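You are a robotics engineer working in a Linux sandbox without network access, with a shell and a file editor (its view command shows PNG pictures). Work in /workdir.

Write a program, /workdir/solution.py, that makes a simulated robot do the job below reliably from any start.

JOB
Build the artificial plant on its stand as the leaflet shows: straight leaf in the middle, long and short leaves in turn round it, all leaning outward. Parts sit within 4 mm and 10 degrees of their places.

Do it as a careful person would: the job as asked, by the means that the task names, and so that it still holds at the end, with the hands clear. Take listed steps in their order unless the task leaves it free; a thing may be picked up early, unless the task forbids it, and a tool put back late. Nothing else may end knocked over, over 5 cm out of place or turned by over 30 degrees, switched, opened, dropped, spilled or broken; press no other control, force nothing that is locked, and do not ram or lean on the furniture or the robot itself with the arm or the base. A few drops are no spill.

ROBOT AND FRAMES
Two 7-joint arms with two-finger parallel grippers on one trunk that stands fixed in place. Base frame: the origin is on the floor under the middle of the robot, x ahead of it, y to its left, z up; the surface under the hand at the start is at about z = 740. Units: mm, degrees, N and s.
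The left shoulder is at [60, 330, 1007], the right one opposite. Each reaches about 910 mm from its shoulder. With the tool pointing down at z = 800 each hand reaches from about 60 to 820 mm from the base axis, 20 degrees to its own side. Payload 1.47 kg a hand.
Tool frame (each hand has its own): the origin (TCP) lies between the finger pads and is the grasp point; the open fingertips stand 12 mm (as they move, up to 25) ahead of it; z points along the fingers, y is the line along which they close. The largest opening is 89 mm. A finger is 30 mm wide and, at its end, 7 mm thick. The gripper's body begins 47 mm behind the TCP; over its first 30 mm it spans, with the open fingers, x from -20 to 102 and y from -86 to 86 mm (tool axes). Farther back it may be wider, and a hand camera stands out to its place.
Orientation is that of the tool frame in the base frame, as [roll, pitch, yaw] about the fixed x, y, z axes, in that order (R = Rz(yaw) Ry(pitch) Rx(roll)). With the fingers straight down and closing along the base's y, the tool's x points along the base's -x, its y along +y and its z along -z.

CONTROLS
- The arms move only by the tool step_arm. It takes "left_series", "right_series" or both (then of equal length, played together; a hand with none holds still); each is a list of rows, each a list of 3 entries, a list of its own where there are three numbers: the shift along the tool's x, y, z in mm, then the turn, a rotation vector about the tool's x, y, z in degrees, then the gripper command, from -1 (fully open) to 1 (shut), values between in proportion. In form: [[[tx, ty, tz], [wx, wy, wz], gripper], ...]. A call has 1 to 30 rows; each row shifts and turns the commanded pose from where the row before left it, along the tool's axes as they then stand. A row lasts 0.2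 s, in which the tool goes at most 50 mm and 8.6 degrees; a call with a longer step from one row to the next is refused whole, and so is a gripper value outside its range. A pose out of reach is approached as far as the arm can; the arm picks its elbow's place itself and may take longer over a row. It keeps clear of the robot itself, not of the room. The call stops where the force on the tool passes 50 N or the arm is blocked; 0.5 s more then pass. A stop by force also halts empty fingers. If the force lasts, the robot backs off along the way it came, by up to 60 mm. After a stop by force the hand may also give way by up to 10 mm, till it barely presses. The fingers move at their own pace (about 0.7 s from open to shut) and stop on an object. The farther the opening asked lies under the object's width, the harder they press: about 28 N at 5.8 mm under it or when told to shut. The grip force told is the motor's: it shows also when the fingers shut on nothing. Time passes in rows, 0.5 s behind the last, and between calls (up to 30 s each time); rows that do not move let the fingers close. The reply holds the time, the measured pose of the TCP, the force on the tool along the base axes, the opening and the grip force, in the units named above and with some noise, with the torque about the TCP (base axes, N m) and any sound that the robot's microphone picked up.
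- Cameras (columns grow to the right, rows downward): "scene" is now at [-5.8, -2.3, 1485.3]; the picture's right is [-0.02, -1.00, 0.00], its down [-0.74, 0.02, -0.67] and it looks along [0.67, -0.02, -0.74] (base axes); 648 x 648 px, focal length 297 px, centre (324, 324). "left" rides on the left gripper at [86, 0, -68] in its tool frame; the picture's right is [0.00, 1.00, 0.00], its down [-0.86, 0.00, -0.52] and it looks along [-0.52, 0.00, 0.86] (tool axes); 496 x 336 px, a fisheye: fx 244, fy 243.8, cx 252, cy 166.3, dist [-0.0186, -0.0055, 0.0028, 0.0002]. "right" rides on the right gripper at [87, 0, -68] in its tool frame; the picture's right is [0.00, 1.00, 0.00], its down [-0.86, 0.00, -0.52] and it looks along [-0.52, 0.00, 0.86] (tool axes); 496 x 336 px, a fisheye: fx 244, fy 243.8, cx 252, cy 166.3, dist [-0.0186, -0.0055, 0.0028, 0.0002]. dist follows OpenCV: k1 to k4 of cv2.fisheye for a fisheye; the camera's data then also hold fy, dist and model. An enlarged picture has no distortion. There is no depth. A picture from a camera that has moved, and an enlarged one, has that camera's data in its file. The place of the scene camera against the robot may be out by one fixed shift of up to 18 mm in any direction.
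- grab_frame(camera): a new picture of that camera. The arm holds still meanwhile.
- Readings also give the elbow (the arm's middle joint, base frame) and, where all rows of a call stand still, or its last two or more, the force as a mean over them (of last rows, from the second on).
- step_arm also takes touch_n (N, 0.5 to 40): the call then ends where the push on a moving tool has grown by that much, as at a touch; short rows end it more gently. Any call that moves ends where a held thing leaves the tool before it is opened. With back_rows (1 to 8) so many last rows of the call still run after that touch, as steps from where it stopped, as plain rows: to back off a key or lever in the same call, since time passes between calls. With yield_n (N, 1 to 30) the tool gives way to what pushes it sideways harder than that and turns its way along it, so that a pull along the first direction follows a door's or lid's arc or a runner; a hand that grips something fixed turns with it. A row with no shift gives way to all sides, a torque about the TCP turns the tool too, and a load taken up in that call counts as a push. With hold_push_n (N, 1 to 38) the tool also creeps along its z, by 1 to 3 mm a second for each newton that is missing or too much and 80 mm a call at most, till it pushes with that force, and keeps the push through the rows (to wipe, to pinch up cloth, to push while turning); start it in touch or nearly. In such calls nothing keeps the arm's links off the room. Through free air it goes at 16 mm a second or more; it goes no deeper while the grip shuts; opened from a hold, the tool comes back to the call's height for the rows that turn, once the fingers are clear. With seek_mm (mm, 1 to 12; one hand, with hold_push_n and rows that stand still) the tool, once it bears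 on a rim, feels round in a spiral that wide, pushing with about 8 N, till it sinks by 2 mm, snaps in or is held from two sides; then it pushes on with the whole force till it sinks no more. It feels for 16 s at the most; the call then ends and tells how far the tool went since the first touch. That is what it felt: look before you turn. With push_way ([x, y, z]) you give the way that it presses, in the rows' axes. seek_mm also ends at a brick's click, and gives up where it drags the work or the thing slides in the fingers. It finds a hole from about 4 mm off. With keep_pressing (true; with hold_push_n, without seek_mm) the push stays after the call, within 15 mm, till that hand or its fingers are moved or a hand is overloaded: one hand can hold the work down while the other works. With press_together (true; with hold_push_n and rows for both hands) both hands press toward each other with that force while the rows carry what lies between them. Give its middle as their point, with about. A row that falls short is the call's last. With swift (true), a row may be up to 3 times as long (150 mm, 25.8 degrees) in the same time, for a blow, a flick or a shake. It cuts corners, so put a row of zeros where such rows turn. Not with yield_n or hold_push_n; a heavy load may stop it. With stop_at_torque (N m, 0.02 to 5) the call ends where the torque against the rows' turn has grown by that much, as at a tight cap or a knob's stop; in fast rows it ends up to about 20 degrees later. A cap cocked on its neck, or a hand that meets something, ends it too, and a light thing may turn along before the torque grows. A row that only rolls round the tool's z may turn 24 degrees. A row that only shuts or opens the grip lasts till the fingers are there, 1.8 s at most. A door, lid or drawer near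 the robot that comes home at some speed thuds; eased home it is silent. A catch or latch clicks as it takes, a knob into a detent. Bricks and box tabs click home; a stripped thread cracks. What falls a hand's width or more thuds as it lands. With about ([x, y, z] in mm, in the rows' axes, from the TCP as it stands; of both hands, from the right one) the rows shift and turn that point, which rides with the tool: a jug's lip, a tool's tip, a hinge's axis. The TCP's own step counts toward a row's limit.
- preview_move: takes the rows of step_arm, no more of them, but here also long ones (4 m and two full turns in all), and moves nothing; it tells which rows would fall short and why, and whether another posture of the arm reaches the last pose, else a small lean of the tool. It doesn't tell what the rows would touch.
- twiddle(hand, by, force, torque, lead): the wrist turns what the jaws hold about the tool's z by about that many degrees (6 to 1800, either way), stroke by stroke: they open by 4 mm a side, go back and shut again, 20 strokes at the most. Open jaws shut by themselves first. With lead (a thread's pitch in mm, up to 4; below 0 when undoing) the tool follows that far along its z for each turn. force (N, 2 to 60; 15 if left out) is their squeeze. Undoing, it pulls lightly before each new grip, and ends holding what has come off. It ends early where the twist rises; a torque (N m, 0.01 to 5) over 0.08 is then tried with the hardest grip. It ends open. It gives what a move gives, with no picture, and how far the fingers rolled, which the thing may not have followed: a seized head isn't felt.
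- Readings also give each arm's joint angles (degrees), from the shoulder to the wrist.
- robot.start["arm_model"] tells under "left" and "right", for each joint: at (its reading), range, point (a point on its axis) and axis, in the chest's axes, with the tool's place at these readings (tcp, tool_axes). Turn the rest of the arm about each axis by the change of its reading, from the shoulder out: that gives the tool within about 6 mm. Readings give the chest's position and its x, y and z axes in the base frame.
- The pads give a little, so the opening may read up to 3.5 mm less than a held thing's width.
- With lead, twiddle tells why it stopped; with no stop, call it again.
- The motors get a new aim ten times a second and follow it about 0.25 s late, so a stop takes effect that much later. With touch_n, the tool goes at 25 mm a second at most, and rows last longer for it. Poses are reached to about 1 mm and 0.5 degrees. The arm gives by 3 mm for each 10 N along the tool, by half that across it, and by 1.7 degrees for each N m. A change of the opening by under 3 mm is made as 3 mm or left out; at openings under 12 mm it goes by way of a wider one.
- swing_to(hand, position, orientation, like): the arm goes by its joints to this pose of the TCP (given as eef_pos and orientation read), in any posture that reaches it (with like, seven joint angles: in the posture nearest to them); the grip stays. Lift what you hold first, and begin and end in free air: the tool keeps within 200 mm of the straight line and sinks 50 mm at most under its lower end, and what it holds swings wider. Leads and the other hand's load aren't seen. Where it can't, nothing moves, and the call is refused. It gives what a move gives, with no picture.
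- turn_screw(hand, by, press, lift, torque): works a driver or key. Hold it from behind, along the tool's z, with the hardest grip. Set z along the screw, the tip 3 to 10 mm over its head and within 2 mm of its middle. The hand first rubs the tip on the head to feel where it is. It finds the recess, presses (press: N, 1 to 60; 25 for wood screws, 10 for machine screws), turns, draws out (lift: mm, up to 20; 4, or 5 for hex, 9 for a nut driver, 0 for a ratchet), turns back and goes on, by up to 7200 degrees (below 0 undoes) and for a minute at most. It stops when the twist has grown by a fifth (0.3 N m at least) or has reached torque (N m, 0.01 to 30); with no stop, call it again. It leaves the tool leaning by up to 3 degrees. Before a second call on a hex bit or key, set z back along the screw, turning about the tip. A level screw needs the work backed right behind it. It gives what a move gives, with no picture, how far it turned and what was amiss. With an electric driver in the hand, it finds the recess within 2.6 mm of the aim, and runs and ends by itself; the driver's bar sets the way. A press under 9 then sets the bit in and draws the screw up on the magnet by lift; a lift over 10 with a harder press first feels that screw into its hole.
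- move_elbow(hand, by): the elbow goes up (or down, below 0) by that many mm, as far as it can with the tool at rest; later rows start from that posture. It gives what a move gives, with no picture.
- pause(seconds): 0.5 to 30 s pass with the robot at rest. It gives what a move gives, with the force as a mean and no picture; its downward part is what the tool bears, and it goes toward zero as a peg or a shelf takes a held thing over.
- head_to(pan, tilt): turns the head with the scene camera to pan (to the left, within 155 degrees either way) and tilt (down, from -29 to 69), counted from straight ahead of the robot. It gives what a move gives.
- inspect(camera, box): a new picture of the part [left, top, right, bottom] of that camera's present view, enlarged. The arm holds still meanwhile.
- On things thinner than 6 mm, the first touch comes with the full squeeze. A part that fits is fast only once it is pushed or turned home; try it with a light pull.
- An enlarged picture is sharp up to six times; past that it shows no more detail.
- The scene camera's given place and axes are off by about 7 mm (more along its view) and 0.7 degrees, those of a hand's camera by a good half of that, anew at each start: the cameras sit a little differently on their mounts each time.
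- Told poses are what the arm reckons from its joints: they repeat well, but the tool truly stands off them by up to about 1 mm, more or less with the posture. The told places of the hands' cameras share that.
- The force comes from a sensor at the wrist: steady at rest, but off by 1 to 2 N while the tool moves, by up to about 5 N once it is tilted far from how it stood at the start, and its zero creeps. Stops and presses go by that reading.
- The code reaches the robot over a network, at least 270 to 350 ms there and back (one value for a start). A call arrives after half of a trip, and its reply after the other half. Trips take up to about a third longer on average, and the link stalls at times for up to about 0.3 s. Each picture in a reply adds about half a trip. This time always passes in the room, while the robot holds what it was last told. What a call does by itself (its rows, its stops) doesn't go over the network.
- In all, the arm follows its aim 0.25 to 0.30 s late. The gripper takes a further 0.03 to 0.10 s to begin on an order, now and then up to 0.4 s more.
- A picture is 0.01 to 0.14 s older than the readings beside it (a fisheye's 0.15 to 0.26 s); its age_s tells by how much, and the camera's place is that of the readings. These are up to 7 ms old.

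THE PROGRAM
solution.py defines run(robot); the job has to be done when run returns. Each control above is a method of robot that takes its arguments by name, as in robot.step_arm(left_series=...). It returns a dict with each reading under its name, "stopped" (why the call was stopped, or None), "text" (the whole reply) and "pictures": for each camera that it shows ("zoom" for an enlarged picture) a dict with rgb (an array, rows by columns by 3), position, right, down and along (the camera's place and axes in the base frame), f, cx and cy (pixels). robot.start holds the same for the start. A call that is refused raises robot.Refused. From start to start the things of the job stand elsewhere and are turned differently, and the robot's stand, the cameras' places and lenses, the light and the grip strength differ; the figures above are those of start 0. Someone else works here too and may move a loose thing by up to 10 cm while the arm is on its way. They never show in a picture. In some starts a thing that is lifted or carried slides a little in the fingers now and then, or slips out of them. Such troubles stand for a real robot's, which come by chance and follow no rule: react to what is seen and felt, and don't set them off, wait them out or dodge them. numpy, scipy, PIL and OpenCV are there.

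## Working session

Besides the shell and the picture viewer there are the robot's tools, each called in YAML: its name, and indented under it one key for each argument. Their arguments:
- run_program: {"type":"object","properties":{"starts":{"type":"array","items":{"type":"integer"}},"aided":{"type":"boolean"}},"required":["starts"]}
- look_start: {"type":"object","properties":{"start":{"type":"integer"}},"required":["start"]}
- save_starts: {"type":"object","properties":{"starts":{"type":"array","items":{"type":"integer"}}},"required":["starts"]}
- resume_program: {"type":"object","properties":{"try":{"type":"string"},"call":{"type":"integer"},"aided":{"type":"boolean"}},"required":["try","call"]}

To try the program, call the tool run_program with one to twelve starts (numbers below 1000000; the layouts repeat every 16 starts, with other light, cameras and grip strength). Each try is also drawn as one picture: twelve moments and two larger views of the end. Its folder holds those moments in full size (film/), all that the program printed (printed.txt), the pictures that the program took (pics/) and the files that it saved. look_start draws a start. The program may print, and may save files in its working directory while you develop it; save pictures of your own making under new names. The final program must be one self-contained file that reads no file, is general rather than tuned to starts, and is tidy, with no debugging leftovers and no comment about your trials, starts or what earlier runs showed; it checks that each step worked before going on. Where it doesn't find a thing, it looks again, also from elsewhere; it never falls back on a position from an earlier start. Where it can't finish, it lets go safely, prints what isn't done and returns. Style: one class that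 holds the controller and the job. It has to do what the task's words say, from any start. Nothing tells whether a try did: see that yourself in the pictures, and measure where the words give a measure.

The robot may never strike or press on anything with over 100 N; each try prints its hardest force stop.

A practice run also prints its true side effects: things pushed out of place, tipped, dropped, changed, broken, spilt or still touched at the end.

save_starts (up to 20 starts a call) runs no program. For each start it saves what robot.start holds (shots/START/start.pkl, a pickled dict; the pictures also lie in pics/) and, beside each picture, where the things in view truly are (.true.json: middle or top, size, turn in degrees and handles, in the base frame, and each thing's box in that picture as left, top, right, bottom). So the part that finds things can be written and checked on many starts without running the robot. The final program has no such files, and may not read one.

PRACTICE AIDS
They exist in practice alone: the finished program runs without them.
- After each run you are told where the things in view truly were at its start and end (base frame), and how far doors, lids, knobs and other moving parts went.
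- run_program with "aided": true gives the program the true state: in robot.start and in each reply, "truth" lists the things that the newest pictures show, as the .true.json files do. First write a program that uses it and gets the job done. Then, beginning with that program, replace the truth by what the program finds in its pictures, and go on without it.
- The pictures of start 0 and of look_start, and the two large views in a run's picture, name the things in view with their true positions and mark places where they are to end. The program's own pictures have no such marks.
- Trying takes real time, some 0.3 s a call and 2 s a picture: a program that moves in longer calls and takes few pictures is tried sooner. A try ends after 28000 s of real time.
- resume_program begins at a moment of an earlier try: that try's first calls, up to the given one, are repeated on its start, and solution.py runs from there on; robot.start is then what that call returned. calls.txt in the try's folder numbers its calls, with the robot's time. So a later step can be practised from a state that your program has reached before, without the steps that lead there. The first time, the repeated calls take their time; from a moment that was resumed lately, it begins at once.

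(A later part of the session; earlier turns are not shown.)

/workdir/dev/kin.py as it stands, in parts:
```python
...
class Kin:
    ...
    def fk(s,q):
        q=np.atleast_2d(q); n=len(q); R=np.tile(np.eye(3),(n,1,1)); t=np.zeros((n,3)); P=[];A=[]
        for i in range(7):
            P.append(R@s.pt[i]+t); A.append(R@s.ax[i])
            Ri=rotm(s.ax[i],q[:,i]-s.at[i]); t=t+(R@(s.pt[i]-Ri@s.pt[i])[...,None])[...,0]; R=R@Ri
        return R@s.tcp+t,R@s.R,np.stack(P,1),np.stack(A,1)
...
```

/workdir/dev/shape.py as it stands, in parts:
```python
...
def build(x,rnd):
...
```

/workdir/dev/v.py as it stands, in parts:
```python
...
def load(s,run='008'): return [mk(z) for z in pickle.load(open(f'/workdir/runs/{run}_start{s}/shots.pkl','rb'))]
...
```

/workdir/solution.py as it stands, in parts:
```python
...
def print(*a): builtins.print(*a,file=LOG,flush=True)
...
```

```bash
cd /workdir; cat dev/base.py; echo -------; cat solution.py | tail -60; echo ------; cat dev/shape.py; echo -----; cat dev/shape2.py
```

```text
import numpy as np, pickle, json, time
from scipy.spatial.transform import Rotation as Rot
def unit(v):
    v=np.asarray(v,float); return v/np.linalg.norm(v)
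def frame(z,x):
    z=unit(z); x=np.asarray(x,float); x=unit(x-z*(x@z)); return np.column_stack([x,np.cross(z,x),z])
class B:
    def __init__(s,robot):
        s.r=robot; s.st=dict(robot.start); s.grip={'left':-1,'right':-1}; s.n=0; s.shots=[]
    def up(s,r):
        s.st.update(r); return r
    def pose(s,h):
        return np.array(s.st[h+'_eef_pos'],float),Rot.from_euler('xyz',s.st[h+'_orientation'],degrees=True).as_matrix()
    def go(s,h,p,R=None,step=40,ang=8,**kw):
        p0,R0=s.pose(h); R=R0 if R is None else R; p=np.asarray(p,float)
        w=Rot.from_matrix(R0.T@R).as_rotvec()
        n=int(max(1,np.ceil(np.linalg.norm(p-p0)/step),np.ceil(np.degrees(np.linalg.norm(w))/ang)))
        rows=[]
        for i in range(n):
            Ri=R0@Rot.from_rotvec(w*i/n).as_matrix()
            rows.append([(Ri.T@(p-p0)/n).tolist(),np.degrees(w/n).tolist(),s.grip[h]])
        for i in range(0,n,30):
            t=time.time()
            r=s.up(s.r.step_arm(**{h+'_series':rows[i:i+30]},**kw))
            p1,R1=s.pose(h)
            print('go',h,np.round(p,1),'err',np.round(p1-p,1),round(np.degrees(Rot.from_matrix(R1.T@R).magnitude()),1),r['stopped'],s.st[h+'_joint angles'],'F',s.st[h+'_contact_force'],'t',r['time'],'real %.1f'%(time.time()-t),list(r['pictures']))
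            if r['stopped']: break
        return r
    def jaw(s,h,w):
        s.grip[h]=float(np.clip(1-2*w/89,-1,1))
        r=s.up(s.r.step_arm(**{h+'_series':[[[0,0,0],[0,0,0],s.grip[h]]]}))
        print('jaw',h,w,r[h+'_grip_width'],r[h+'_grasp_force'],r[h+'_eef_pos'])
        return r
    def zoom(s,cam,box,tag=''):
        t=time.time()
        r=s.r.inspect(camera=cam,box=[int(b) for b in box]); z=r['pictures']['zoom']
        z=dict(z,tag=tag,cam=cam,box=box,left=s.pose('left'),right_pose=s.pose('right'),truth=r.get('truth'))
        s.shots.append(z); print('zoom',tag,z['rgb'].shape,z['f'],z['cx'],z['cy'],z['along'],'real %.1f'%(time.time()-t))
        return z
    def aim(s,h,target,d,xdir,dist):
        # camera looks along d at target from dist
        a=np.array([-0.52,0,0.855]);a/=np.linalg.norm(a); u=np.array([0.855,0,0.52]);u/=np.linalg.norm(u)
        C=frame(d,xdir); R=C@np.column_stack([u,[0,1,0],a]).T
        return np.asarray(target)-unit(d)*dist-R@np.array([86.5,0,-68]),R
    def save(s):
        pickle.dump(s.shots,open('shots.pkl','wb'))
    def swing(s,h,p,R,seed=None):
        K=s.K[h]; q0=np.radians(s.st[h+'_joint angles'])
        rng=np.random.default_rng(0)
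        nom=np.radians([0,0,0,90,0,70,0])
        seeds=np.vstack([q0,nom+rng.uniform(-1,1,(60,7))*np.radians([70,40,60,40,90,50,170])])
        q,e=K.ik(np.asarray(p,float),R,seeds); ok=e<1
        if not ok.any(): print('no ik',h,p); return None
        q=q[ok]; P=K.fk(q)[2]
        c=-P[:,3,2]/100+0.3*np.linalg.norm(q-q0,axis=1)+0.3*abs(q[:,4])+0.3*abs(q[:,2])
        q=q[np.argmin(c)]; t=time.time()
        try:
            r=s.up(s.r.swing_to(hand=h,position=list(map(float,p)),orientation=Rot.from_matrix(R).as_euler('xyz',degrees=True).tolist(),like=np.degrees(q).tolist()))
        except s.r.Refused as x:
            print('refused',h,np.degrees(q0).round(),np.degrees(q).round(),x); return None
        p1,R1=s.pose(h)
        print('swing',h,np.round(p),'err',np.round(p1-p,1),round(np.degrees(Rot.from_matrix(R1.T@R).magnitude()),1),r['stopped'],np.degrees(q).round(),s.st[h+'_joint angles'],'t',r['time'],'real %.1f'%(time.time()-t))
        return r
    def campose(s,h):
        p,R=s.pose(h); return p+R@[86.5,0,-68],R@np.column_stack([[0,1,0],unit([-.855,0,-.52]),unit([-.52,0,.855])])
    def look(s,h,P,rad,tag=''):
        c,C=s.campose(h); v=C.T@(np.asarray(P)-c); d=np.linalg.norm(v); th=np.arccos(v[2]/d); uv=np.array([252,166.3])+244*th*(1-.0186*th*th)*v[:2]/max(1e-9,np.hypot(*v[:2]))
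        k=244*np.arctan(rad/d); box=np.r_[uv-k,uv+k]; box=np.clip(box,0,[496,336,496,336])
        return s.zoom(h,box,tag)
    def view(s,h,T,d,dist,xs=None):
        K=s.K[h]; q0=np.radians(s.st[h+'_joint angles']); best=[]
        d=unit(d); a=unit(np.cross(d,[0.01,0.02,1])); c=np.cross(a,d)
        for ang in np.radians(np.arange(0,360,30)):
            p,R=s.aim(h,T,d,np.cos(ang)*c+np.sin(ang)*a,dist)
            q,e=K.ik(p,R,np.vstack([q0,np.radians([[0,0,0,90,0,70,0],[0,0,0,90,60,70,90],[0,0,0,90,-60,70,-90]])]))
            for qq,ee in zip(q,e):
                if ee<1 and p[2]>830: best.append((np.abs((qq-np.radians([0,0,0,90,0,50,0]))/np.radians([90,60,60,70,120,70,170])).max()+0.1*np.linalg.norm(qq-q0),p,R))
        best.sort(key=lambda t:t[0])
        for c,p,R in best[:6]:
            if s.swing(h,p,R): return True
-------
            P.append(R@s.pt[i]+t); A.append(R@s.ax[i])
            Ri=rotm(s.ax[i],q[:,i]-s.at[i]); t=t+(R@(s.pt[i]-Ri@s.pt[i])[...,None])[...,0]; R=R@Ri
        return R@s.tcp+t,R@s.R,np.stack(P,1),np.stack(A,1)
    def ik(s,p,R,q,it=60):
        q=np.array(np.atleast_2d(q),float)
        for k in range(it):
            pp,RR,P,A=s.fk(q)
            e=np.concatenate([(p-pp)/200,Rot.from_matrix(R@RR.transpose(0,2,1)).as_rotvec()],1)
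            J=np.concatenate([np.cross(A,pp[:,None]-P)/200,A],2).transpose(0,2,1)
            dq=(J.transpose(0,2,1)@np.linalg.solve(J@J.transpose(0,2,1)+0.003*np.eye(6),e[...,None]))[...,0]
            dq*=np.minimum(1,0.3/np.maximum(1e-9,abs(dq).max(1)))[:,None]
            q=np.clip(q+dq,s.lim[:,0]+.03,s.lim[:,1]-.03)
        return q,np.linalg.norm(e,axis=1)*200
import builtins
LOG=open('log.txt','w')
def print(*a): builtins.print(*a,file=LOG,flush=True)
def run(robot):
    np.set_printoptions(suppress=True)
    b=B(robot); b.K={h:Kin(robot.start,h) for h in('left','right')}
    truth={}
    def note(z):
        for t in z['truth'] or []: truth[t['name'],tuple(t['centre'])]=t
    def cam(h,c,d,x):
        p,R=b.aim(h,np.array(c,float),d,x,0); return b.swing(h,p,R)
    def tiles(h,tag):
        for box in ([90,10,262,220],[242,10,414,220]): note(b.zoom(h,box,tag))
    def park(h):
        sg=1 if h=='left' else -1
        return b.swing(h,[300,sg*620,1100],frame([.1,.2*sg,-1],[.6,sg,0]))
    for h,sg in (('left',1),('right',-1)): park(h)
    robot.head_to(pan=0,tilt=48)
    for box in ([100,190,300,390],[224,170,424,370],[348,190,548,390],[60,130,588,500]): note(b.zoom('scene',box,'scene'))
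    disc=[t['centre'] for t in truth.values() if t['name']=='pebble disc'][0]; disc=np.array([disc[0],disc[1],765.])
    dn=np.array([0,0,-1.])
    def orbit(h,T,tag,rad,sub=(),els=(.7,1.6),dist=260):
        sg=1 if h=='left' else -1
        out=unit(T*[1,1,0]-[60,sg*330,0]); side=np.cross([0,0,1],out)
        for k in els:
          for a in np.radians([-100,-50,0,50,100] if k>0 else [0]):
            d=dn+k*(np.cos(a)*out+np.sin(a)*side)
            if b.view(h,T,d,dist):
                b.look(h,T,rad,tag)
                for P in sub: b.look(h,P,32,tag+' base')
    for h,sg in (('left',1),('right',-1)):
        for c in ([380,420,1230],[660,420,1200],[660,130,1200],[380,130,1230]):
            if cam(h,np.array(c)*[1,sg,1],[0,0,-1],[1,0,0]): tiles(h,'survey')
        out=unit(disc*[1,1,0]-[60,sg*330,0]); side=np.cross([0,0,1],out)
        for d,x,dist in ((dn+.1*out,out,380),(dn+.1*out,out,240),(dn+.3*out+.3*side,side,240),(dn+.9*out,-out+.5*side,260),(dn+.3*out-.3*side,-side,240)):
            if b.swing(h,*b.aim(h,disc,d,x,dist)): b.look(h,disc,75,'cal')
        p,R=b.pose(h); b.go(h,p+[0,0,120])
        for name,c,hh,d in (('long leaf',[480,28],'right',69.5),('short leaf',[408,308],'left',47),('straight leaf',[528,-370],'right',82)):
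            t=[t for t in truth.values() if t['name']==name and np.hypot(*(np.array(t['centre'][:2])-c))<5]
            if t and hh==h:
                y=np.radians(t[0]['yaw']); ax=np.array([-np.sin(y),np.cos(y),0]); T=np.r_[c,748.]
                orbit(h,T,name,d+35,[T-ax*d+[0,0,5]],(0,1.0,2.2),290)
        if disc[0]==433 and h=='left':
            for t in list(truth.values()):
                if t['name'] in('clay pot','cement weight','three-legged plant stand'): orbit(h,np.array(t['centre']),t['name'],85,(),(0,.9),330)
        park(h)
    b.save(); pickle.dump(list(truth.values()),open('truth.pkl','wb'))
------
exec(open('/tmp/v.py').read())
import sys
from scipy.interpolate import CubicSpline
U=np.array([0,.1,.2,.35,.5,.65,.8,.9,1])
def rawloft(rings):
    rings = np.asarray(rings, float); ahead = np.roll(rings, -1, 1)
    sides = unit(np.cross(ahead[1:] - rings[:-1], rings[1:] - ahead[:-1]))
    caps = unit(np.cross(rings, ahead).sum(1))[:, None] + np.zeros_like(rings)
    faces = np.concatenate([-caps[:1], sides, caps[-1:]])
    return np.concatenate([np.concatenate([(rings[1:] + rings[:-1]) / 2, np.roll(sides, 1, 1), sides, rings[1:] - rings[:-1]], -1),
        np.concatenate([(rings + ahead) / 2, faces[1:], faces[:-1], ahead - rings], -1)]).reshape(-1, 4, 3)
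def rect(a,b,h):
    u=np.array([-1,-.33,.33]); o=np.ones(3)
    return np.c_[np.r_[o*a,-u*a,-o*a,u*a],np.r_[u*b,o*b,-u*b,-o*b],np.full(12,h)]
names='pa pb pl ch cr h1 h2 r2 top y0 y1 y2 y3 cup0 cup1 cup2 th'.split()+['w%d'%i for i in range(9)]
def build(x,rnd):
    pa,pb,pl,ch,cr,h1,h2,r2,top,y0,y1,y2,y3,c0,c1,c2,th=x[:17]
    hs=np.linspace(-pl+1.5,0,8)
    peg=[circle(pa-ch,-pl,24)]+[circle(pa,h,24) for h in hs] if rnd else [rect(pa-ch,pb-ch,-pl)]+[rect(pa,pb,h) for h in hs]
    col=[circle(cr,h) for h in np.linspace(0,h1,5)]+[circle(cr+(r2-cr)*k,h1+(h2-h1)*k) for k in(.33,.66,1)]
    u=np.linspace(0,1,41); w=CubicSpline(U,x[17:])(u); z=12+(top-12)*u; y=y0+y1*u+y2*u**2+y3*u**3
    t=unit(np.c_[0*u,np.gradient(y),np.gradient(z)]); n=np.cross(t,X); cup=c0*(1-u)**2+2*c1*u*(1-u)+c2*u*u
    s=np.array([1,.5,0,-.5,-1]); s=np.r_[s,-s]; sd=np.r_[np.ones(5),-np.ones(5)]
    bl=np.c_[0*u,y,z][:,None]+X*(w[:,None]*s)[...,None]+n[:,None]*(cup[:,None]*(1-s*s)+sd*th/2)[...,None]
    return np.concatenate([rawloft(peg),rawloft(col),rawloft(bl)])
def go(s,name,c,top,lean,tilt):
    V=load(s); calibrate(s,V); V=[v for v in V if v['tag'].startswith(name)]; rnd=name[:2]=='st'
    t=[t for t in truth(s) if t['name']==name and np.hypot(*(np.array(t['centre'][:2])-c))<5][0]
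    y=t['yaw']*DEG; ax=np.array([-np.sin(y),np.cos(y),0]); zz=ax*np.sin(tilt*DEG)+Z*np.cos(tilt*DEG)
    T=facing(t['centre'],zz,np.cross(Z,zz)); T=T@pose([0,-(lean+7.5)/2+7.5 if lean>7 else 0,-(top+22)/2+22])
    x=np.r_[4.5 if rnd else 5.8,2.5,22,.7,7.5,13,24,4.5,top,0,lean*.4,lean*.6,0,1,3*(1 if lean else 1),0,2,7,10.5,13,15.5,16,14.5,10.5,6,.7]
    x0=x.copy(); sh=np.zeros((len(V)//2,3)); T0=T.copy()
    T,sc=fit(build(x,rnd)[:,:3],T,V,'green',[8,6,4,3],np.array([5,5,5,.1,.1,.1]))
    for r in (4,4,3,3,2,2,1.5,1.5,1,1,1,1):
        B=build(x,rnd); keep=(np.cross(B[:,1],B[:,2])*unit(B[:,3])).sum(1)>1e-3; E=B[keep,:3]
        dP=np.stack([(build(x+1e-3*e,rnd)[keep,0]-E[:,0])/1e-3 for e in np.eye(len(x))],-1); dP=np.einsum('ij,njk->nik',T[:3,:3],dP)
        Js=[];os=[];ws=[]
        for i,v in enumerate(V):
            P,m,off,st,k=edges(v,'green',placed(shifted(T,sh[i//2]),E),r)
            S=np.zeros((len(P),len(sh),3)); S[:,i//2]=m
            Js.append(np.hstack([m,np.cross(P-T[:3,3],m),np.einsum('ni,nik->nk',m,dP[k]),S.reshape(len(P),-1)])); os.append(off); ws.append(st**2*(3 if i%2 else 1))
        J=np.vstack(Js);off=np.concatenate(os);st=np.concatenate(ws)
        pr=np.r_[np.zeros(6)+1e-3,np.ones(len(x))/3**2,np.ones(sh.size)/.5**2]*.3; cur=np.r_[np.zeros(6),x-x0,sh.ravel()]; d=np.zeros(len(pr))
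        for _ in range(4):
            w=st/(1+((off-J@d)/(r/4))**2); d=np.linalg.solve(J.T@(J*w[:,None])+np.diag(pr),J.T@(w*off)-pr*cur)
        T=pose(T[:3,3]+d[:3],pose(turn=d[3:6])[:3,:3]@T[:3,:3]); x=x+d[6:6+len(x)]; sh+=d[6+len(x):].reshape(-1,3)
    print(name,len(V),'rms',np.sqrt((w*off**2).sum()/w.sum()).round(3),'shift',sh.std().round(2),'tilt',np.degrees(np.arccos(T[2,2])).round(1),'yup',T[2,1].round(2),T[:3,3]); print(' '.join(f'{a}={b:.2f}' for a,b in zip(names,x)))
    Pm=build(x,rnd)[:,0]; print('size',np.ptp(Pm,axis=0),'low',apply(T,Pm)[:,2].min())
    return [cv2.resize(draw(v,placed(shifted(T,sh[i//2]),E)),(400,400)) for i,v in enumerate(V) if i in(0,1,len(V)-5,len(V)-1)]
ims=[go(2,'long leaf',[480,28],161,31,102),go(5,'short leaf',[408,308],116,39,110),go(5,'straight leaf',[528,-370],186,0,92)]
cv2.imwrite('/tmp/s.png',np.vstack([np.hstack(i) for i in ims]))
-----
exec(open('/tmp/shape.py').read().split("names=")[0])
def tube(a,b,r,n=6):
    T=facing(a,np.subtract(b,a),[.01,1,.02]); L=np.linalg.norm(np.subtract(b,a))
    return rawloft([apply(T,circle(r,h,10)) for h in np.linspace(0,L,n)])
def stand(x):
    R,h,rt,ht,rf,r=x; o=[]
    for k in range(3):
        d=heading(k*120*DEG+PH)
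        o+=[tube(Z*h,d*R+Z*h,r),tube(d*R+Z*h,d*rt+Z*ht,r),tube(d*R+Z*h,d*rf+Z*3,r)]
    o+=[tube(heading(k*20*DEG+PH)*R+Z*h,heading((k+1)*20*DEG+PH)*R+Z*h,r,3) for k in range(18)]
    return np.concatenate(o)
def pot(x): return rawloft([circle(r,h,48) for r,h in zip(x[:6],[0,20,40,60,78,x[6]])])
def knob(x): return rawloft([circle(x[0],h) for h in np.linspace(x[1],x[2],6)])
V0=load(3); calibrate(3,V0)
for v in V0:
    L=-v['dark']; v['black']=np.clip((np.percentile(L,70)-L-.35)/.6,0,1)
def go(name,build,x,key,radii):
    V=[v for v in V0 if v['tag']==name]; t=[t for t in truth(3) if t['name']==name][0]
    T=pose([*t['centre'][:2],740],Z*t['yaw']*DEG); x=np.array(x,float); x0=x.copy()
    for r in radii:
        B=build(x); keep=(np.cross(B[:,1],B[:,2])*unit(B[:,3])).sum(1)>1e-3; E=B[keep,:3]
        dP=np.stack([(build(x+1e-3*e)[keep,0]-E[:,0])/1e-3 for e in np.eye(len(x))],-1); dP=np.einsum('ij,njk->nik',T[:3,:3],dP)
        Js=[];os=[];ws=[]
        for i,v in enumerate(V):
            P,m,off,st,k=edges(v,key,placed(T,E),r)
            Js.append(np.hstack([m[:,:2],np.cross(P-T[:3,3],m)[:,2:],np.einsum('ni,nik->nk',m,dP[k])])); os.append(off); ws.append(st**2)
        J=np.vstack(Js);off=np.concatenate(os);st=np.concatenate(ws)
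        pr=np.r_[1e-3,1e-3,10,np.ones(len(x))/5**2]*.3; cur=np.r_[np.zeros(3),x-x0]; d=np.zeros(len(pr))
        for _ in range(4):
            w=st/(1+((off-J@d)/(r/4))**2); d=np.linalg.solve(J.T@(J*w[:,None])+np.diag(pr),J.T@(w*off)-pr*cur)
        T=pose(T[:3,3]+[*d[:2],0],pose(turn=Z*d[2])[:3,:3]@T[:3,:3]); x=x+d[3:]
    print(name,len(V),'rms',np.sqrt((w*off**2).sum()/w.sum()).round(3),T[:3,3],yaw_of(T)/DEG,t['centre'],t['yaw'],x)
    return [cv2.resize(draw(v,placed(T,E)),(400,400)) for i,v in enumerate(V) if i in(0,2,len(V)-1)]
PH=-90*DEG
ims=[go('three-legged plant stand',stand,[56,45,62,70,76,2.5],'black',[8,8,6,6,5,4,3,3,2,2]),go('clay pot',pot,[50,54,58,62,65,66,98],'red',[6,6,4,4,3,2,2,1]),go('cement weight',knob,[10,24,52],'black',[6,6,4,4,3,2,2,1])]
cv2.imwrite('/tmp/s.png',np.vstack([np.hstack(i) for i in ims]))
```

View /workdir/start0/pics/000_scene.png

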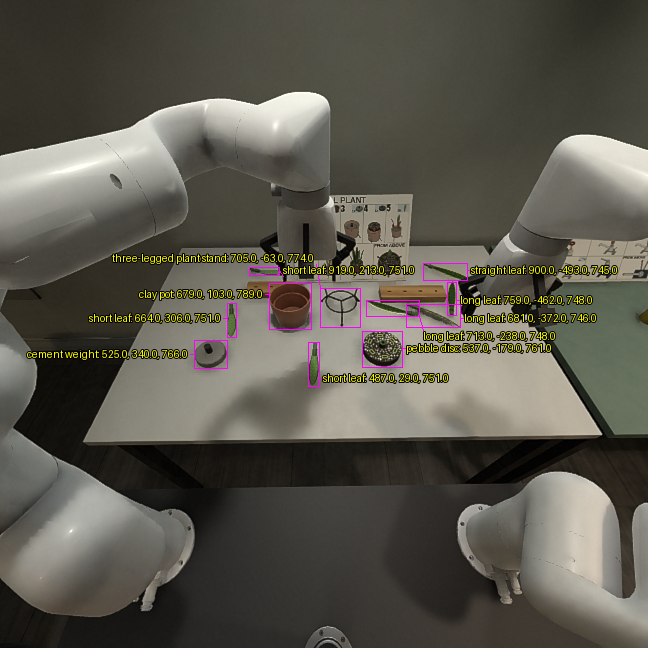

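```bash
cd /workdir; cat dev/sheet.py; python dev/sheet.py runs/008_start0 6; ls runs/008_start0 runs/003_start2; python - <<'E'
import pickle,glob,json
for s in range(16):
    t=json.load(open(glob.glob(f'shots/{s}/pics/*scene.true.json')[0]))
    t=t if isinstance(t,list) else t.get('things',t)
    print(s,[(x['name'][:5]+x['name'][-2:],[round(c) for c in x['centre']]) for x in t if x['name'] in('three-legged plant stand','clay pot','cement weight','pebble disc')])
E
```

```text
import sys,pickle,cv2,numpy as np
S=pickle.load(open(sys.argv[1]+'/shots.pkl','rb'))
idx=[int(a) for a in sys.argv[3].split(',')] if len(sys.argv)>3 else range(len(S))
nc=int(sys.argv[2]); W=int(sys.argv[4]) if len(sys.argv)>4 else 496
ims=[]
for i in idx:
    im=S[i]['rgb'][:,:,::-1]; k=W/max(im.shape[:2]); im=cv2.resize(im,None,fx=k,fy=k,interpolation=cv2.INTER_AREA)
    o=np.zeros((W,W,3),np.uint8); o[:im.shape[0],:im.shape[1]]=im[:W,:W]
    cv2.putText(o,f"{i} {S[i].get('tag','')}",(3,14),0,0.5,(0,255,255),1); ims.append(o)
while len(ims)%nc: ims.append(np.zeros_like(ims[0]))
cv2.imwrite('/tmp/s.png',np.vstack([np.hstack(ims[i:i+nc]) for i in range(0,len(ims),nc)]))
runs/003_start2:
calls.txt
film
film.png
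pics
printed.txt
solution.py

runs/008_start0:
calls.txt
film
film.png
log.txt
pics
printed.txt
shots.pkl
solution.py
truth.pkl
0 [('threend', [705, -63, 774]), ('clay ot', [679, 103, 789]), ('cemenht', [525, 340, 766]), ('pebblsc', [537, -179, 761])]
1 [('threend', [647, 0, 774]), ('clay ot', [494, 178, 789]), ('cemenht', [424, 344, 766]), ('pebblsc', [526, -216, 761])]
2 [('threend', [676, -34, 774]), ('clay ot', [620, 190, 789]), ('cemenht', [559, 356, 766]), ('pebblsc', [524, -225, 761])]
3 [('threend', [514, 121, 774]), ('clay ot', [562, 318, 789]), ('cemenht', [650, 546, 766]), ('pebblsc', [433, -81, 761])]
4 [('threend', [700, 99, 774]), ('clay ot', [542, 300, 789]), ('cemenht', [533, 520, 766]), ('pebblsc', [466, -163, 761])]
5 [('threend', [542, 65, 774]), ('clay ot', [620, 240, 789]), ('cemenht', [641, 380, 766]), ('pebblsc', [482, -145, 761])]
6 [('threend', [650, -103, 774]), ('clay ot', [574, 53, 789]), ('cemenht', [576, 230, 766]), ('pebblsc', [465, -228, 761])]
7 [('threend', [709, 43, 774]), ('clay ot', [488, 130, 789]), ('cemenht', [541, 385, 766]), ('pebblsc', [462, -66, 761])]
8 [('threend', [645, -29, 774]), ('clay ot', [624, 144, 789]), ('cemenht', [468, 283, 766]), ('pebblsc', [541, -188, 761])]
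9 [('threend', [528, 74, 774]), ('clay ot', [544, 321, 789]), ('cemenht', [590, 522, 766]), ('pebblsc', [536, -115, 761])]
10 [('threend', [647, 100, 774]), ('clay ot', [626, 263, 789]), ('cemenht', [558, 463, 766]), ('pebblsc', [543, -73, 761])]
11 [('threend', [647, 0, 774]), ('clay ot', [561, 162, 789]), ('cemenht', [474, 309, 766]), ('pebblsc', [444, -78, 761])]
12 [('threend', [615, 10, 774]), ('clay ot', [620, 190, 789]), ('cemenht', [750, 436, 766]), ('pebblsc', [445, -195, 761])]
13 [('threend', [636, 114, 774]), ('clay ot', [458, 188, 789]), ('cemenht', [539, 464, 766]), ('pebblsc', [461, -12, 761])]
14 [('threend', [588, 28, 774]), ('clay ot', [616, 230, 789]), ('cemenht', [458, 292, 766]), ('pebblsc', [541, -155, 761])]
15 [('threend', [517, 102, 774]), ('clay ot', [528, 357, 789]), ('cemenht', [585, 563, 766]), ('pebblsc', [472, -95, 761])]
```

```bash
cd /workdir; python dev/sheet.py runs/008_start0 6 0,1,2,3,4,5,6,7,8,9,10,11,17,18,19,20,21,22,23,24,12,13,15,16 300; cat runs/008_start0/printed.txt | head -30; cat shots/0/pics/*scene.true.json | head -c 2500
```

```text
{"time_s": 0.0, "things": [{"name": "three-legged plant stand", "centre": [705.0, -63.0, 774.0], "size": [142.0, 137.0, 70.0], "yaw": -90.0, "tilt": 0, "foot_top_z": [739.0, 809.0], "box": [320, 288, 360, 327]}, {"name": "clay pot", "centre": [679.0, 103.0, 789.0], "size": [132.0, 132.0, 98.0], "yaw": 15.0, "tilt": 0, "foot_top_z": [740.0, 838.0], "box": [269, 283, 311, 329]}, {"name": "cement weight", "centre": [525.0, 340.0, 766.0], "size": [90.0, 90.0, 52.0], "yaw": -4.0, "tilt": 0, "foot_top_z": [740.0, 792.0], "box": [194, 340, 227, 368]}, {"name": "pebble disc", "centre": [537.0, -179.0, 761.0], "size": [116.0, 116.0, 43.0], "yaw": 92.0, "tilt": 0, "foot_top_z": [740.0, 783.0], "box":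 [362, 331, 402, 367]}, {"name": "long leaf", "centre": [713.0, -238.0, 748.0], "size": [33.0, 39.0, 183.0], "yaw": -25.0, "tilt": 102, "foot_top_z": [710.0, 786.0], "box": [366, 300, 419, 316]}, {"name": "short leaf", "centre": [664.0, 306.0, 751.0], "size": [30.0, 47.0, 138.0], "yaw": 99.0, "tilt": 110, "foot_top_z": [705.0, 797.0], "box": [227, 303, 236, 337]}, {"name": "long leaf", "centre": [681.0, -372.0, 746.0], "size": [33.0, 39.0, 183.0], "yaw": -32.0, "tilt": 83, "foot_top_z": [710.0, 782.0], "box": [406, 304, 460, 327]}, {"name": "short leaf", "centre": [919.0, 213.0, 751.0], "size": [30.0, 47.0, 138.0], "yaw": 178.0, "tilt": 110, "foot_top_z": [705.0, 797.0], "box": [249, 267, 279, 275]}, {"name": "long leaf", "centre": [759.0, -462.0, 748.0], "size": [33.0, 39.0, 183.0], "yaw": -108.0, "tilt": 102, "foot_top_z": [710.0, 786.0], "box": [447, 282, 456, 315]}, {"name": "short leaf", "centre": [487.0, 29.0, 751.0], "size": [30.0, 47.0, 138.0], "yaw": 87.0, "tilt": 110, "foot_top_z": [705.0, 797.0], "box": [308, 342, 319, 386]}, {"name": "straight leaf", "centre": [900.0, -493.0, 745.0], "size": [32.0, 15.0, 208.0], "yaw": -32.0, "tilt": 92, "foot_top_z": [731.0, 759.0], "box": [423, 263, 467, 280]}]}
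```

View /tmp/s.png

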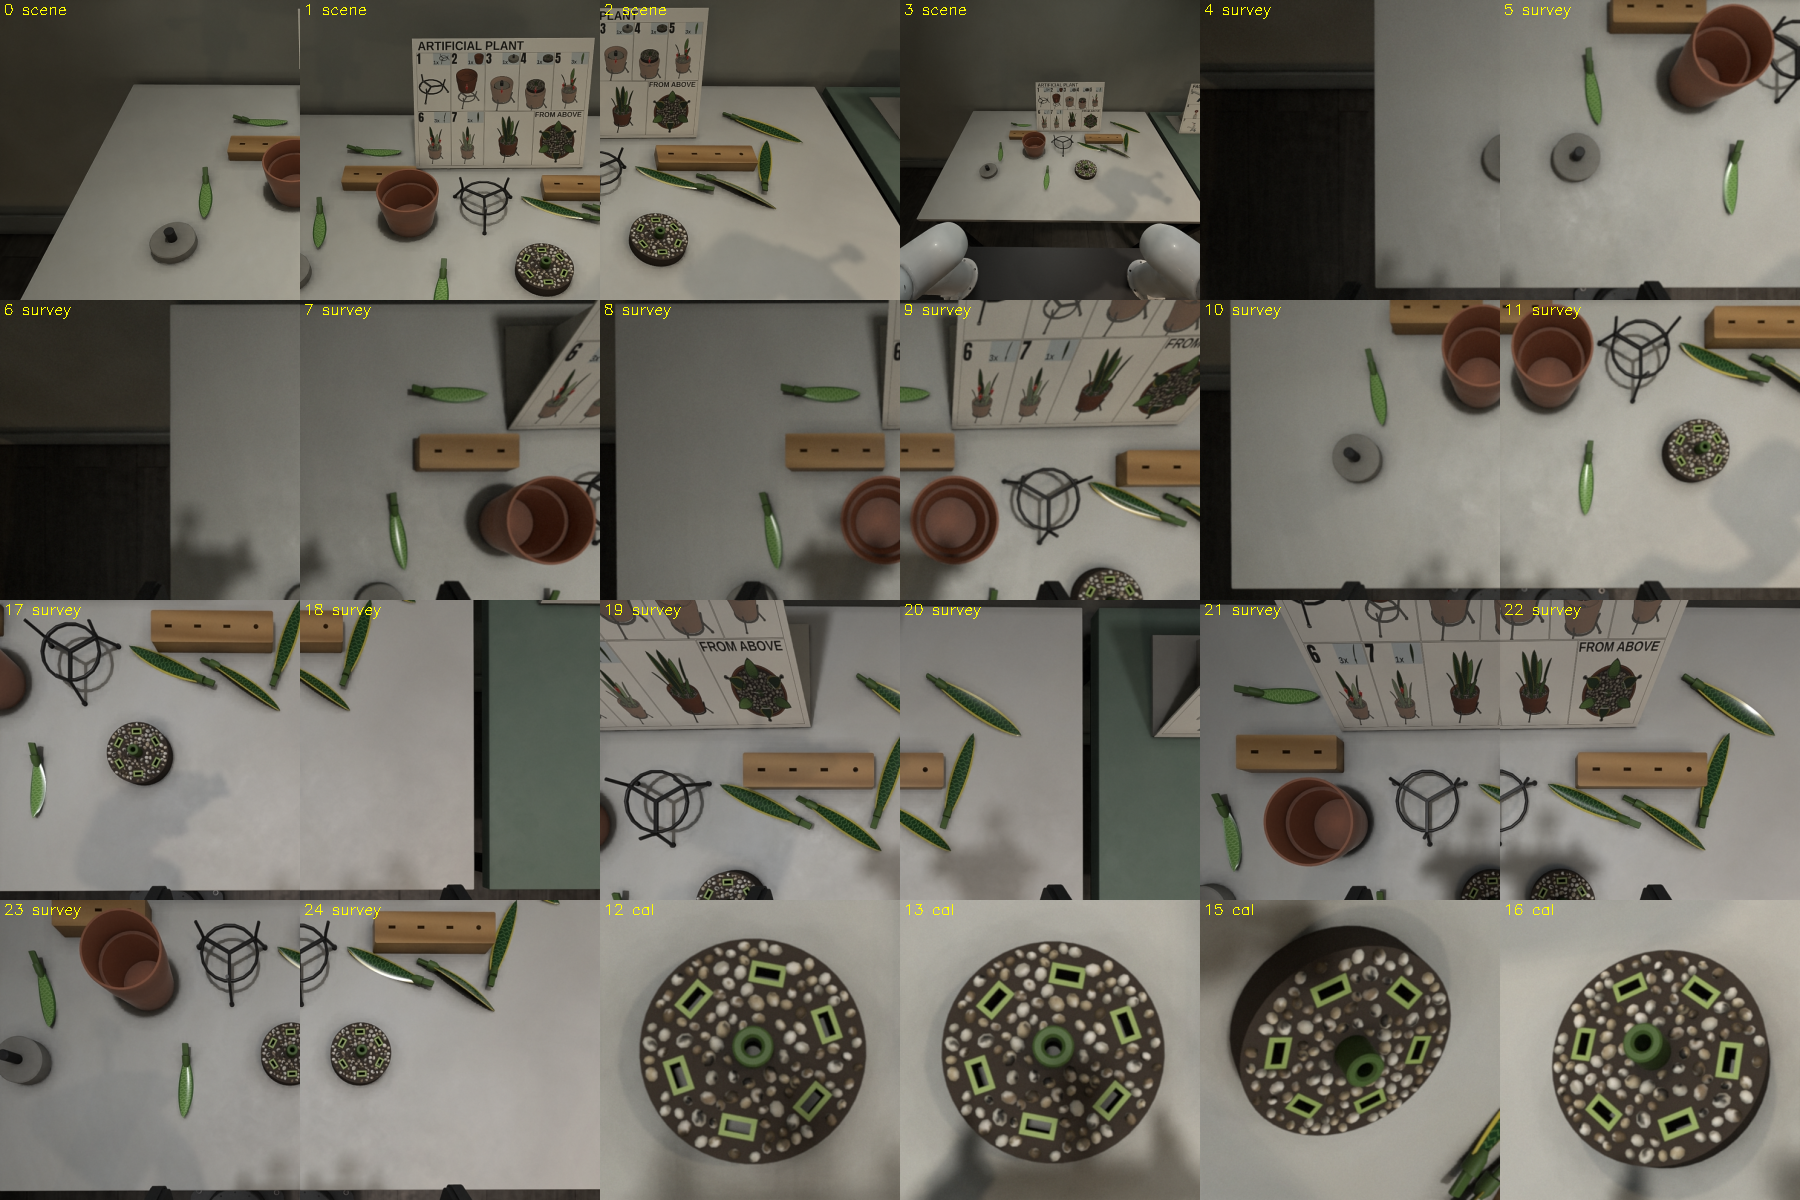

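```bash
cd /workdir
python - <<'E'
import pickle,numpy as np
np.set_printoptions(suppress=True,precision=2,linewidth=160)
exec(open('dev/base.py').read()); exec(open('dev/kin.py').read())
for s in (0,5):
  st=pickle.load(open(f'shots/{s}/start.pkl','rb'))
  print(st['chest position'],st['chest axes'])
print(list(st))
for h in('left','right'):
    K=Kin(st,h); p,R,P,A=K.fk(np.radians([0,0,0,90,0,90,0])); print(h,p,R[0].round(2).tolist()); print(np.c_[P[0],A[0],np.degrees(K.lim)])
for s in range(16):
  st=pickle.load(open(f'shots/{s}/start.pkl','rb')); print(s,st['left_joint angles'],st['right_joint angles'],st['left_eef_pos'][2],st['right_eef_pos'][2])
E
sed -n 1,12p runs/008_start0/calls.txt | cut -c1-220; head -20 runs/008_start0/log.txt | cut -c1-200
```

```text
[-0.1, 0.0, 1007.2] [[1.0, -0.0002, 0.0], [0.0002, 1.0, 0.0], [0.0, 0.0, 1.0]]
[-0.2, -0.0, 1007.0] [[1.0, -0.0002, 0.0], [0.0002, 1.0, 0.0], [0.0, 0.0, 1.0]]
['stopped', 'text', 'time', 'left_eef_pos', 'left_orientation', 'left_contact_force', 'left_ft_torque', 'left_grip_width', 'left_grasp_force', 'left_joint angles', 'left_elbow', 'right_eef_pos', 'right_orientation', 'right_contact_force', 'right_ft_torque', 'right_grip_width', 'right_grasp_force', 'right_joint angles', 'right_elbow', 'chest position', 'chest axes', 'head pan, tilt', 'pictures', 'arm_model']
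left [[ 530.69  329.9  1130.72]] [[1.0, -0.0, -0.0], [-0.0, -1.0, -0.0], [-0.0, 0.0, -1.0]]
[[  59.8   330.   1007.      0.      0.     -1.   -175.    175.  ]
 [  59.8   330.   1007.      0.      1.      0.   -116.    118.  ]
 [  59.78  329.95 1300.03   -0.      0.     -1.   -175.    175.  ]
 [ 112.31  330.04 1300.     -0.      1.     -0.     -3.    181.  ]
 [ 454.8   330.   1377.53   -1.     -0.     -0.   -175.    175.  ]
 [ 454.8   330.   1377.53   -0.      1.     -0.    -95.    178.  ]
 [ 530.77  329.95 1280.52    0.      0.      1.   -175.    175.  ]]
right [[ 530.82 -329.95 1130.71]] [[1.0, -0.0, 0.0], [-0.0, -1.0, 0.0], [0.0, -0.0, -1.0]]
[[  59.8  -330.   1007.      0.      0.      1.   -175.    175.  ]
 [  59.8  -330.   1007.      0.      1.      0.   -116.    118.  ]
 [  59.77 -329.97 1299.99   -0.     -0.      1.   -175.    175.  ]
 [ 112.35 -330.02 1300.01    0.      1.      0.     -3.    181.  ]
 [ 454.88 -330.04 1377.48    1.     -0.     -0.   -175.    175.  ]
 [ 454.88 -330.04 1377.48    0.      1.      0.    -95.    178.  ]
 [ 530.85 -330.   1280.51    0.      0.     -1.   -175.    175.  ]]
0 [26.2, 5.7, 11.6, 86.6, -1.2, 87.7, -142.2] [58.4, -42.8, -36.5, 124.7, -23.8, 91.8, -150.8] 1111.4 1085.5
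1 [41.2, -10.3, -13.3, 117.1, -2.5, 72.9, -151.2] [76.6, -39.1, -41.8, 118.6, -24.9, 92.4, -139.2] 1031.3 1097.0
2 [-31.3, -14.3, -1.7, 108.1, -0.4, 86.3, 147.0] [74.4, -43.3, -40.4, 121.4, -26.5, 93.8, -139.2] 1111.9 1092.9
3 [37.6, -20.6, -14.8, 118.0, -5.3, 82.0, -155.6] [60.6, -24.7, -22.2, 120.6, -9.4, 82.4, -138.9] 1081.0 1078.5
4 [39.8, -14.0, -13.7, 115.0, -3.3, 78.6, -152.8] [85.5, -23.1, -50.5, 115.1, -18.0, 80.5, -139.6] 1065.2 1059.1
5 [27.2, -6.1, 2.1, 112.9, 0.4, 73.1, -151.0] [73.5, -45.0, -40.1, 123.5, -27.2, 93.4, -139.2] 1031.9 1085.7
6 [25.9, 7.4, 13.7, 98.5, -1.8, 74.2, -139.9] [-55.4, -46.1, 31.2, 125.6, 22.0, 95.6, 149.6] 1026.0 1100.8
7 [60.4, -20.0, -21.0, 113.2, -7.0, 85.5, -138.8] [60.8, -36.2, -40.2, 124.5, -22.5, 85.2, -151.4] 1102.5 1062.5
8 [49.9, -16.0, -11.5, 117.5, -3.1, 78.1, -140.3] [-59.6, -29.7, 44.3, 118.6, 20.4, 83.9, 158.3] 1061.7 1069.7
9 [61.3, -29.5, -23.3, 120.1, -11.2, 87.3, -138.7] [79.3, -32.8, -45.0, 118.1, -22.6, 86.7, -139.3] 1099.5 1078.4
10 [38.9, -16.7, -14.9, 124.3, -4.6, 72.0, -154.0] [84.9, -23.9, -50.0, 114.9, -18.4, 81.4, -139.6] 1022.3 1063.5
11 [-32.6, -15.0, -1.5, 112.0, -0.4, 82.8, 146.1] [75.8, -40.6, -41.6, 120.6, -25.6, 91.8, -139.1] 1092.0 1088.8
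12 [52.2, -9.9, -23.0, 116.5, -4.0, 72.6, -149.4] [77.4, -37.0, -45.4, 124.9, -25.5, 83.6, -138.5] 1029.0 1048.3
13 [115.5, -50.9, -82.2, 96.0, -50.3, 92.2, -144.7] [64.1, -30.1, -25.1, 119.3, -12.3, 88.5, -137.7] 1013.2 1104.2
14 [-47.5, -14.7, 9.7, 108.7, 2.5, 85.8, 141.6] [79.6, -32.6, -45.6, 119.2, -22.8, 85.3, -139.1] 1109.1 1069.8
15 [38.3, -18.2, -15.5, 127.7, -5.1, 69.9, -154.6] [83.1, -20.8, -51.0, 121.6, -16.8, 72.6, -140.8] 1009.2 1013.7
1 4.0 s swing_to
2 8.2 s swing_to
3 9.5 s head_to
4 9.8 s inspect
5 10.3 s inspect
6 10.8 s inspect
7 11.2 s inspect
8 13.3 s swing_to
9 13.6 s inspect
10 14.0 s inspect
11 17.1 s swing_to
12 17.4 s inspect
swing left [ 300  620 1100] err [ 0.   0.5 -0.5] 0.1 None [-46. -30.  -2. 126.  -5.  71.  12.] [-43.7, -29.6, -3.6, 126.3, -5.7, 71.2, 13.3] t 4.0 real 1.3
swing right [ 300 -620 1100] err [ 0.2  0.7 -0.3] 0.1 None [-46. -30.  -2. 126.  -5.  71.  12.] [-44.7, -29.8, -2.8, 126.5, -5.2, 71.2, 12.8] t 8.2 real 1.8
zoom scene (648, 648, 3) 961.6 725.8 434.2 [ 0.6686 -0.0011 -0.7436] real 1.0
zoom scene (648, 648, 3) 961.6 324.0 499.0 [ 0.6686 -0.0011 -0.7436] real 1.1
zoom scene (648, 648, 3) 961.6 -77.8 434.2 [ 0.6686 -0.0011 -0.7436] real 0.8
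zoom scene (648, 648, 3) 364.2 324.0 335.0 [ 0.6686 -0.0011 -0.7436] real 1.1
swing left [ 341.  420. 1127.] err [ 0.2 -0.1 -0.6] 0.2 None [-23. -60.  -2. 145.  12.  66. -27.] [-23.3, -59.5, -2.3, 145.4, 11.6, 66.0, -27.1] t 13.3 real 0.8
zoom survey (496, 496, 3) 406.0 438.3 386.6 [ 0.0015 -0.0032 -1.    ] real 1.5
zoom survey (496, 496, 3) 406.0 57.3 386.6 [ 0.0013 -0.0035 -1.    ] real 1.0
swing left [ 621.  420. 1097.] err [0.2 0.1 0.2] 0.2 None [ -9.  -5.  -1. 113.   8.  41. -15.] [-10.3, -4.9, -0.3, 113.2, 8.2, 41.1, -15.3] t 17.1 real 1.1
zoom survey (496, 496, 3) 406.0 438.3 386.6 [ 0.0062  0.0017 -1.    ] real 1.1
zoom survey (496, 496, 3) 406.0 57.3 386.6 [ 0.0063  0.0017 -1.    ] real 1.3
swing left [ 621.  130. 1097.] err [-0.   0.1  0.2] 0.3 None [ 24.   2.  -1. 105. -17.  45.  32.] [5.5, 1.7, 17.7, 104.9, -17.3, 45.7, 32.1] t 20.8 real 1.0
zoom survey (496, 496, 3) 406.0 438.3 386.6 [ 0.0023  0.0016 -1.    ] real 1.4
zoom survey (496, 496, 3) 406.0 57.3 386.6 [ 0.0024  0.0016 -1.    ] real 1.3
swing left [ 341.  130. 1127.] err [-0.4  0.4 -0.1] 0.1 None [ 38. -45.   7. 137. -18.  65.  49.] [38.0, -44.7, 7.5, 137.4, -17.9, 65.1, 48.8] t 23.9 real 1.0
zoom survey (496, 496, 3) 406.0 438.3 386.6 [ 0.0045  0.0011 -1.    ] real 0.9
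zoom survey (496, 496, 3) 406.0 57.3 386.6 [ 0.0043  0.0012 -1.    ] real 1.0
swing left [ 492. -131. 1037.] err [ 0.5 -0.  -0.5] 0.3 None [ 47.   7.   0. 113.  -0.  23.   0.] [45.4, 6.9, 1.5, 112.8, -0.8, 23.6, 0.7] t 26.9 real 0.9
zoom cal (496, 496, 3) 1225.2 247.8 254.5 [ 0.0731 -0.0738 -0.9946] real 1.3
```

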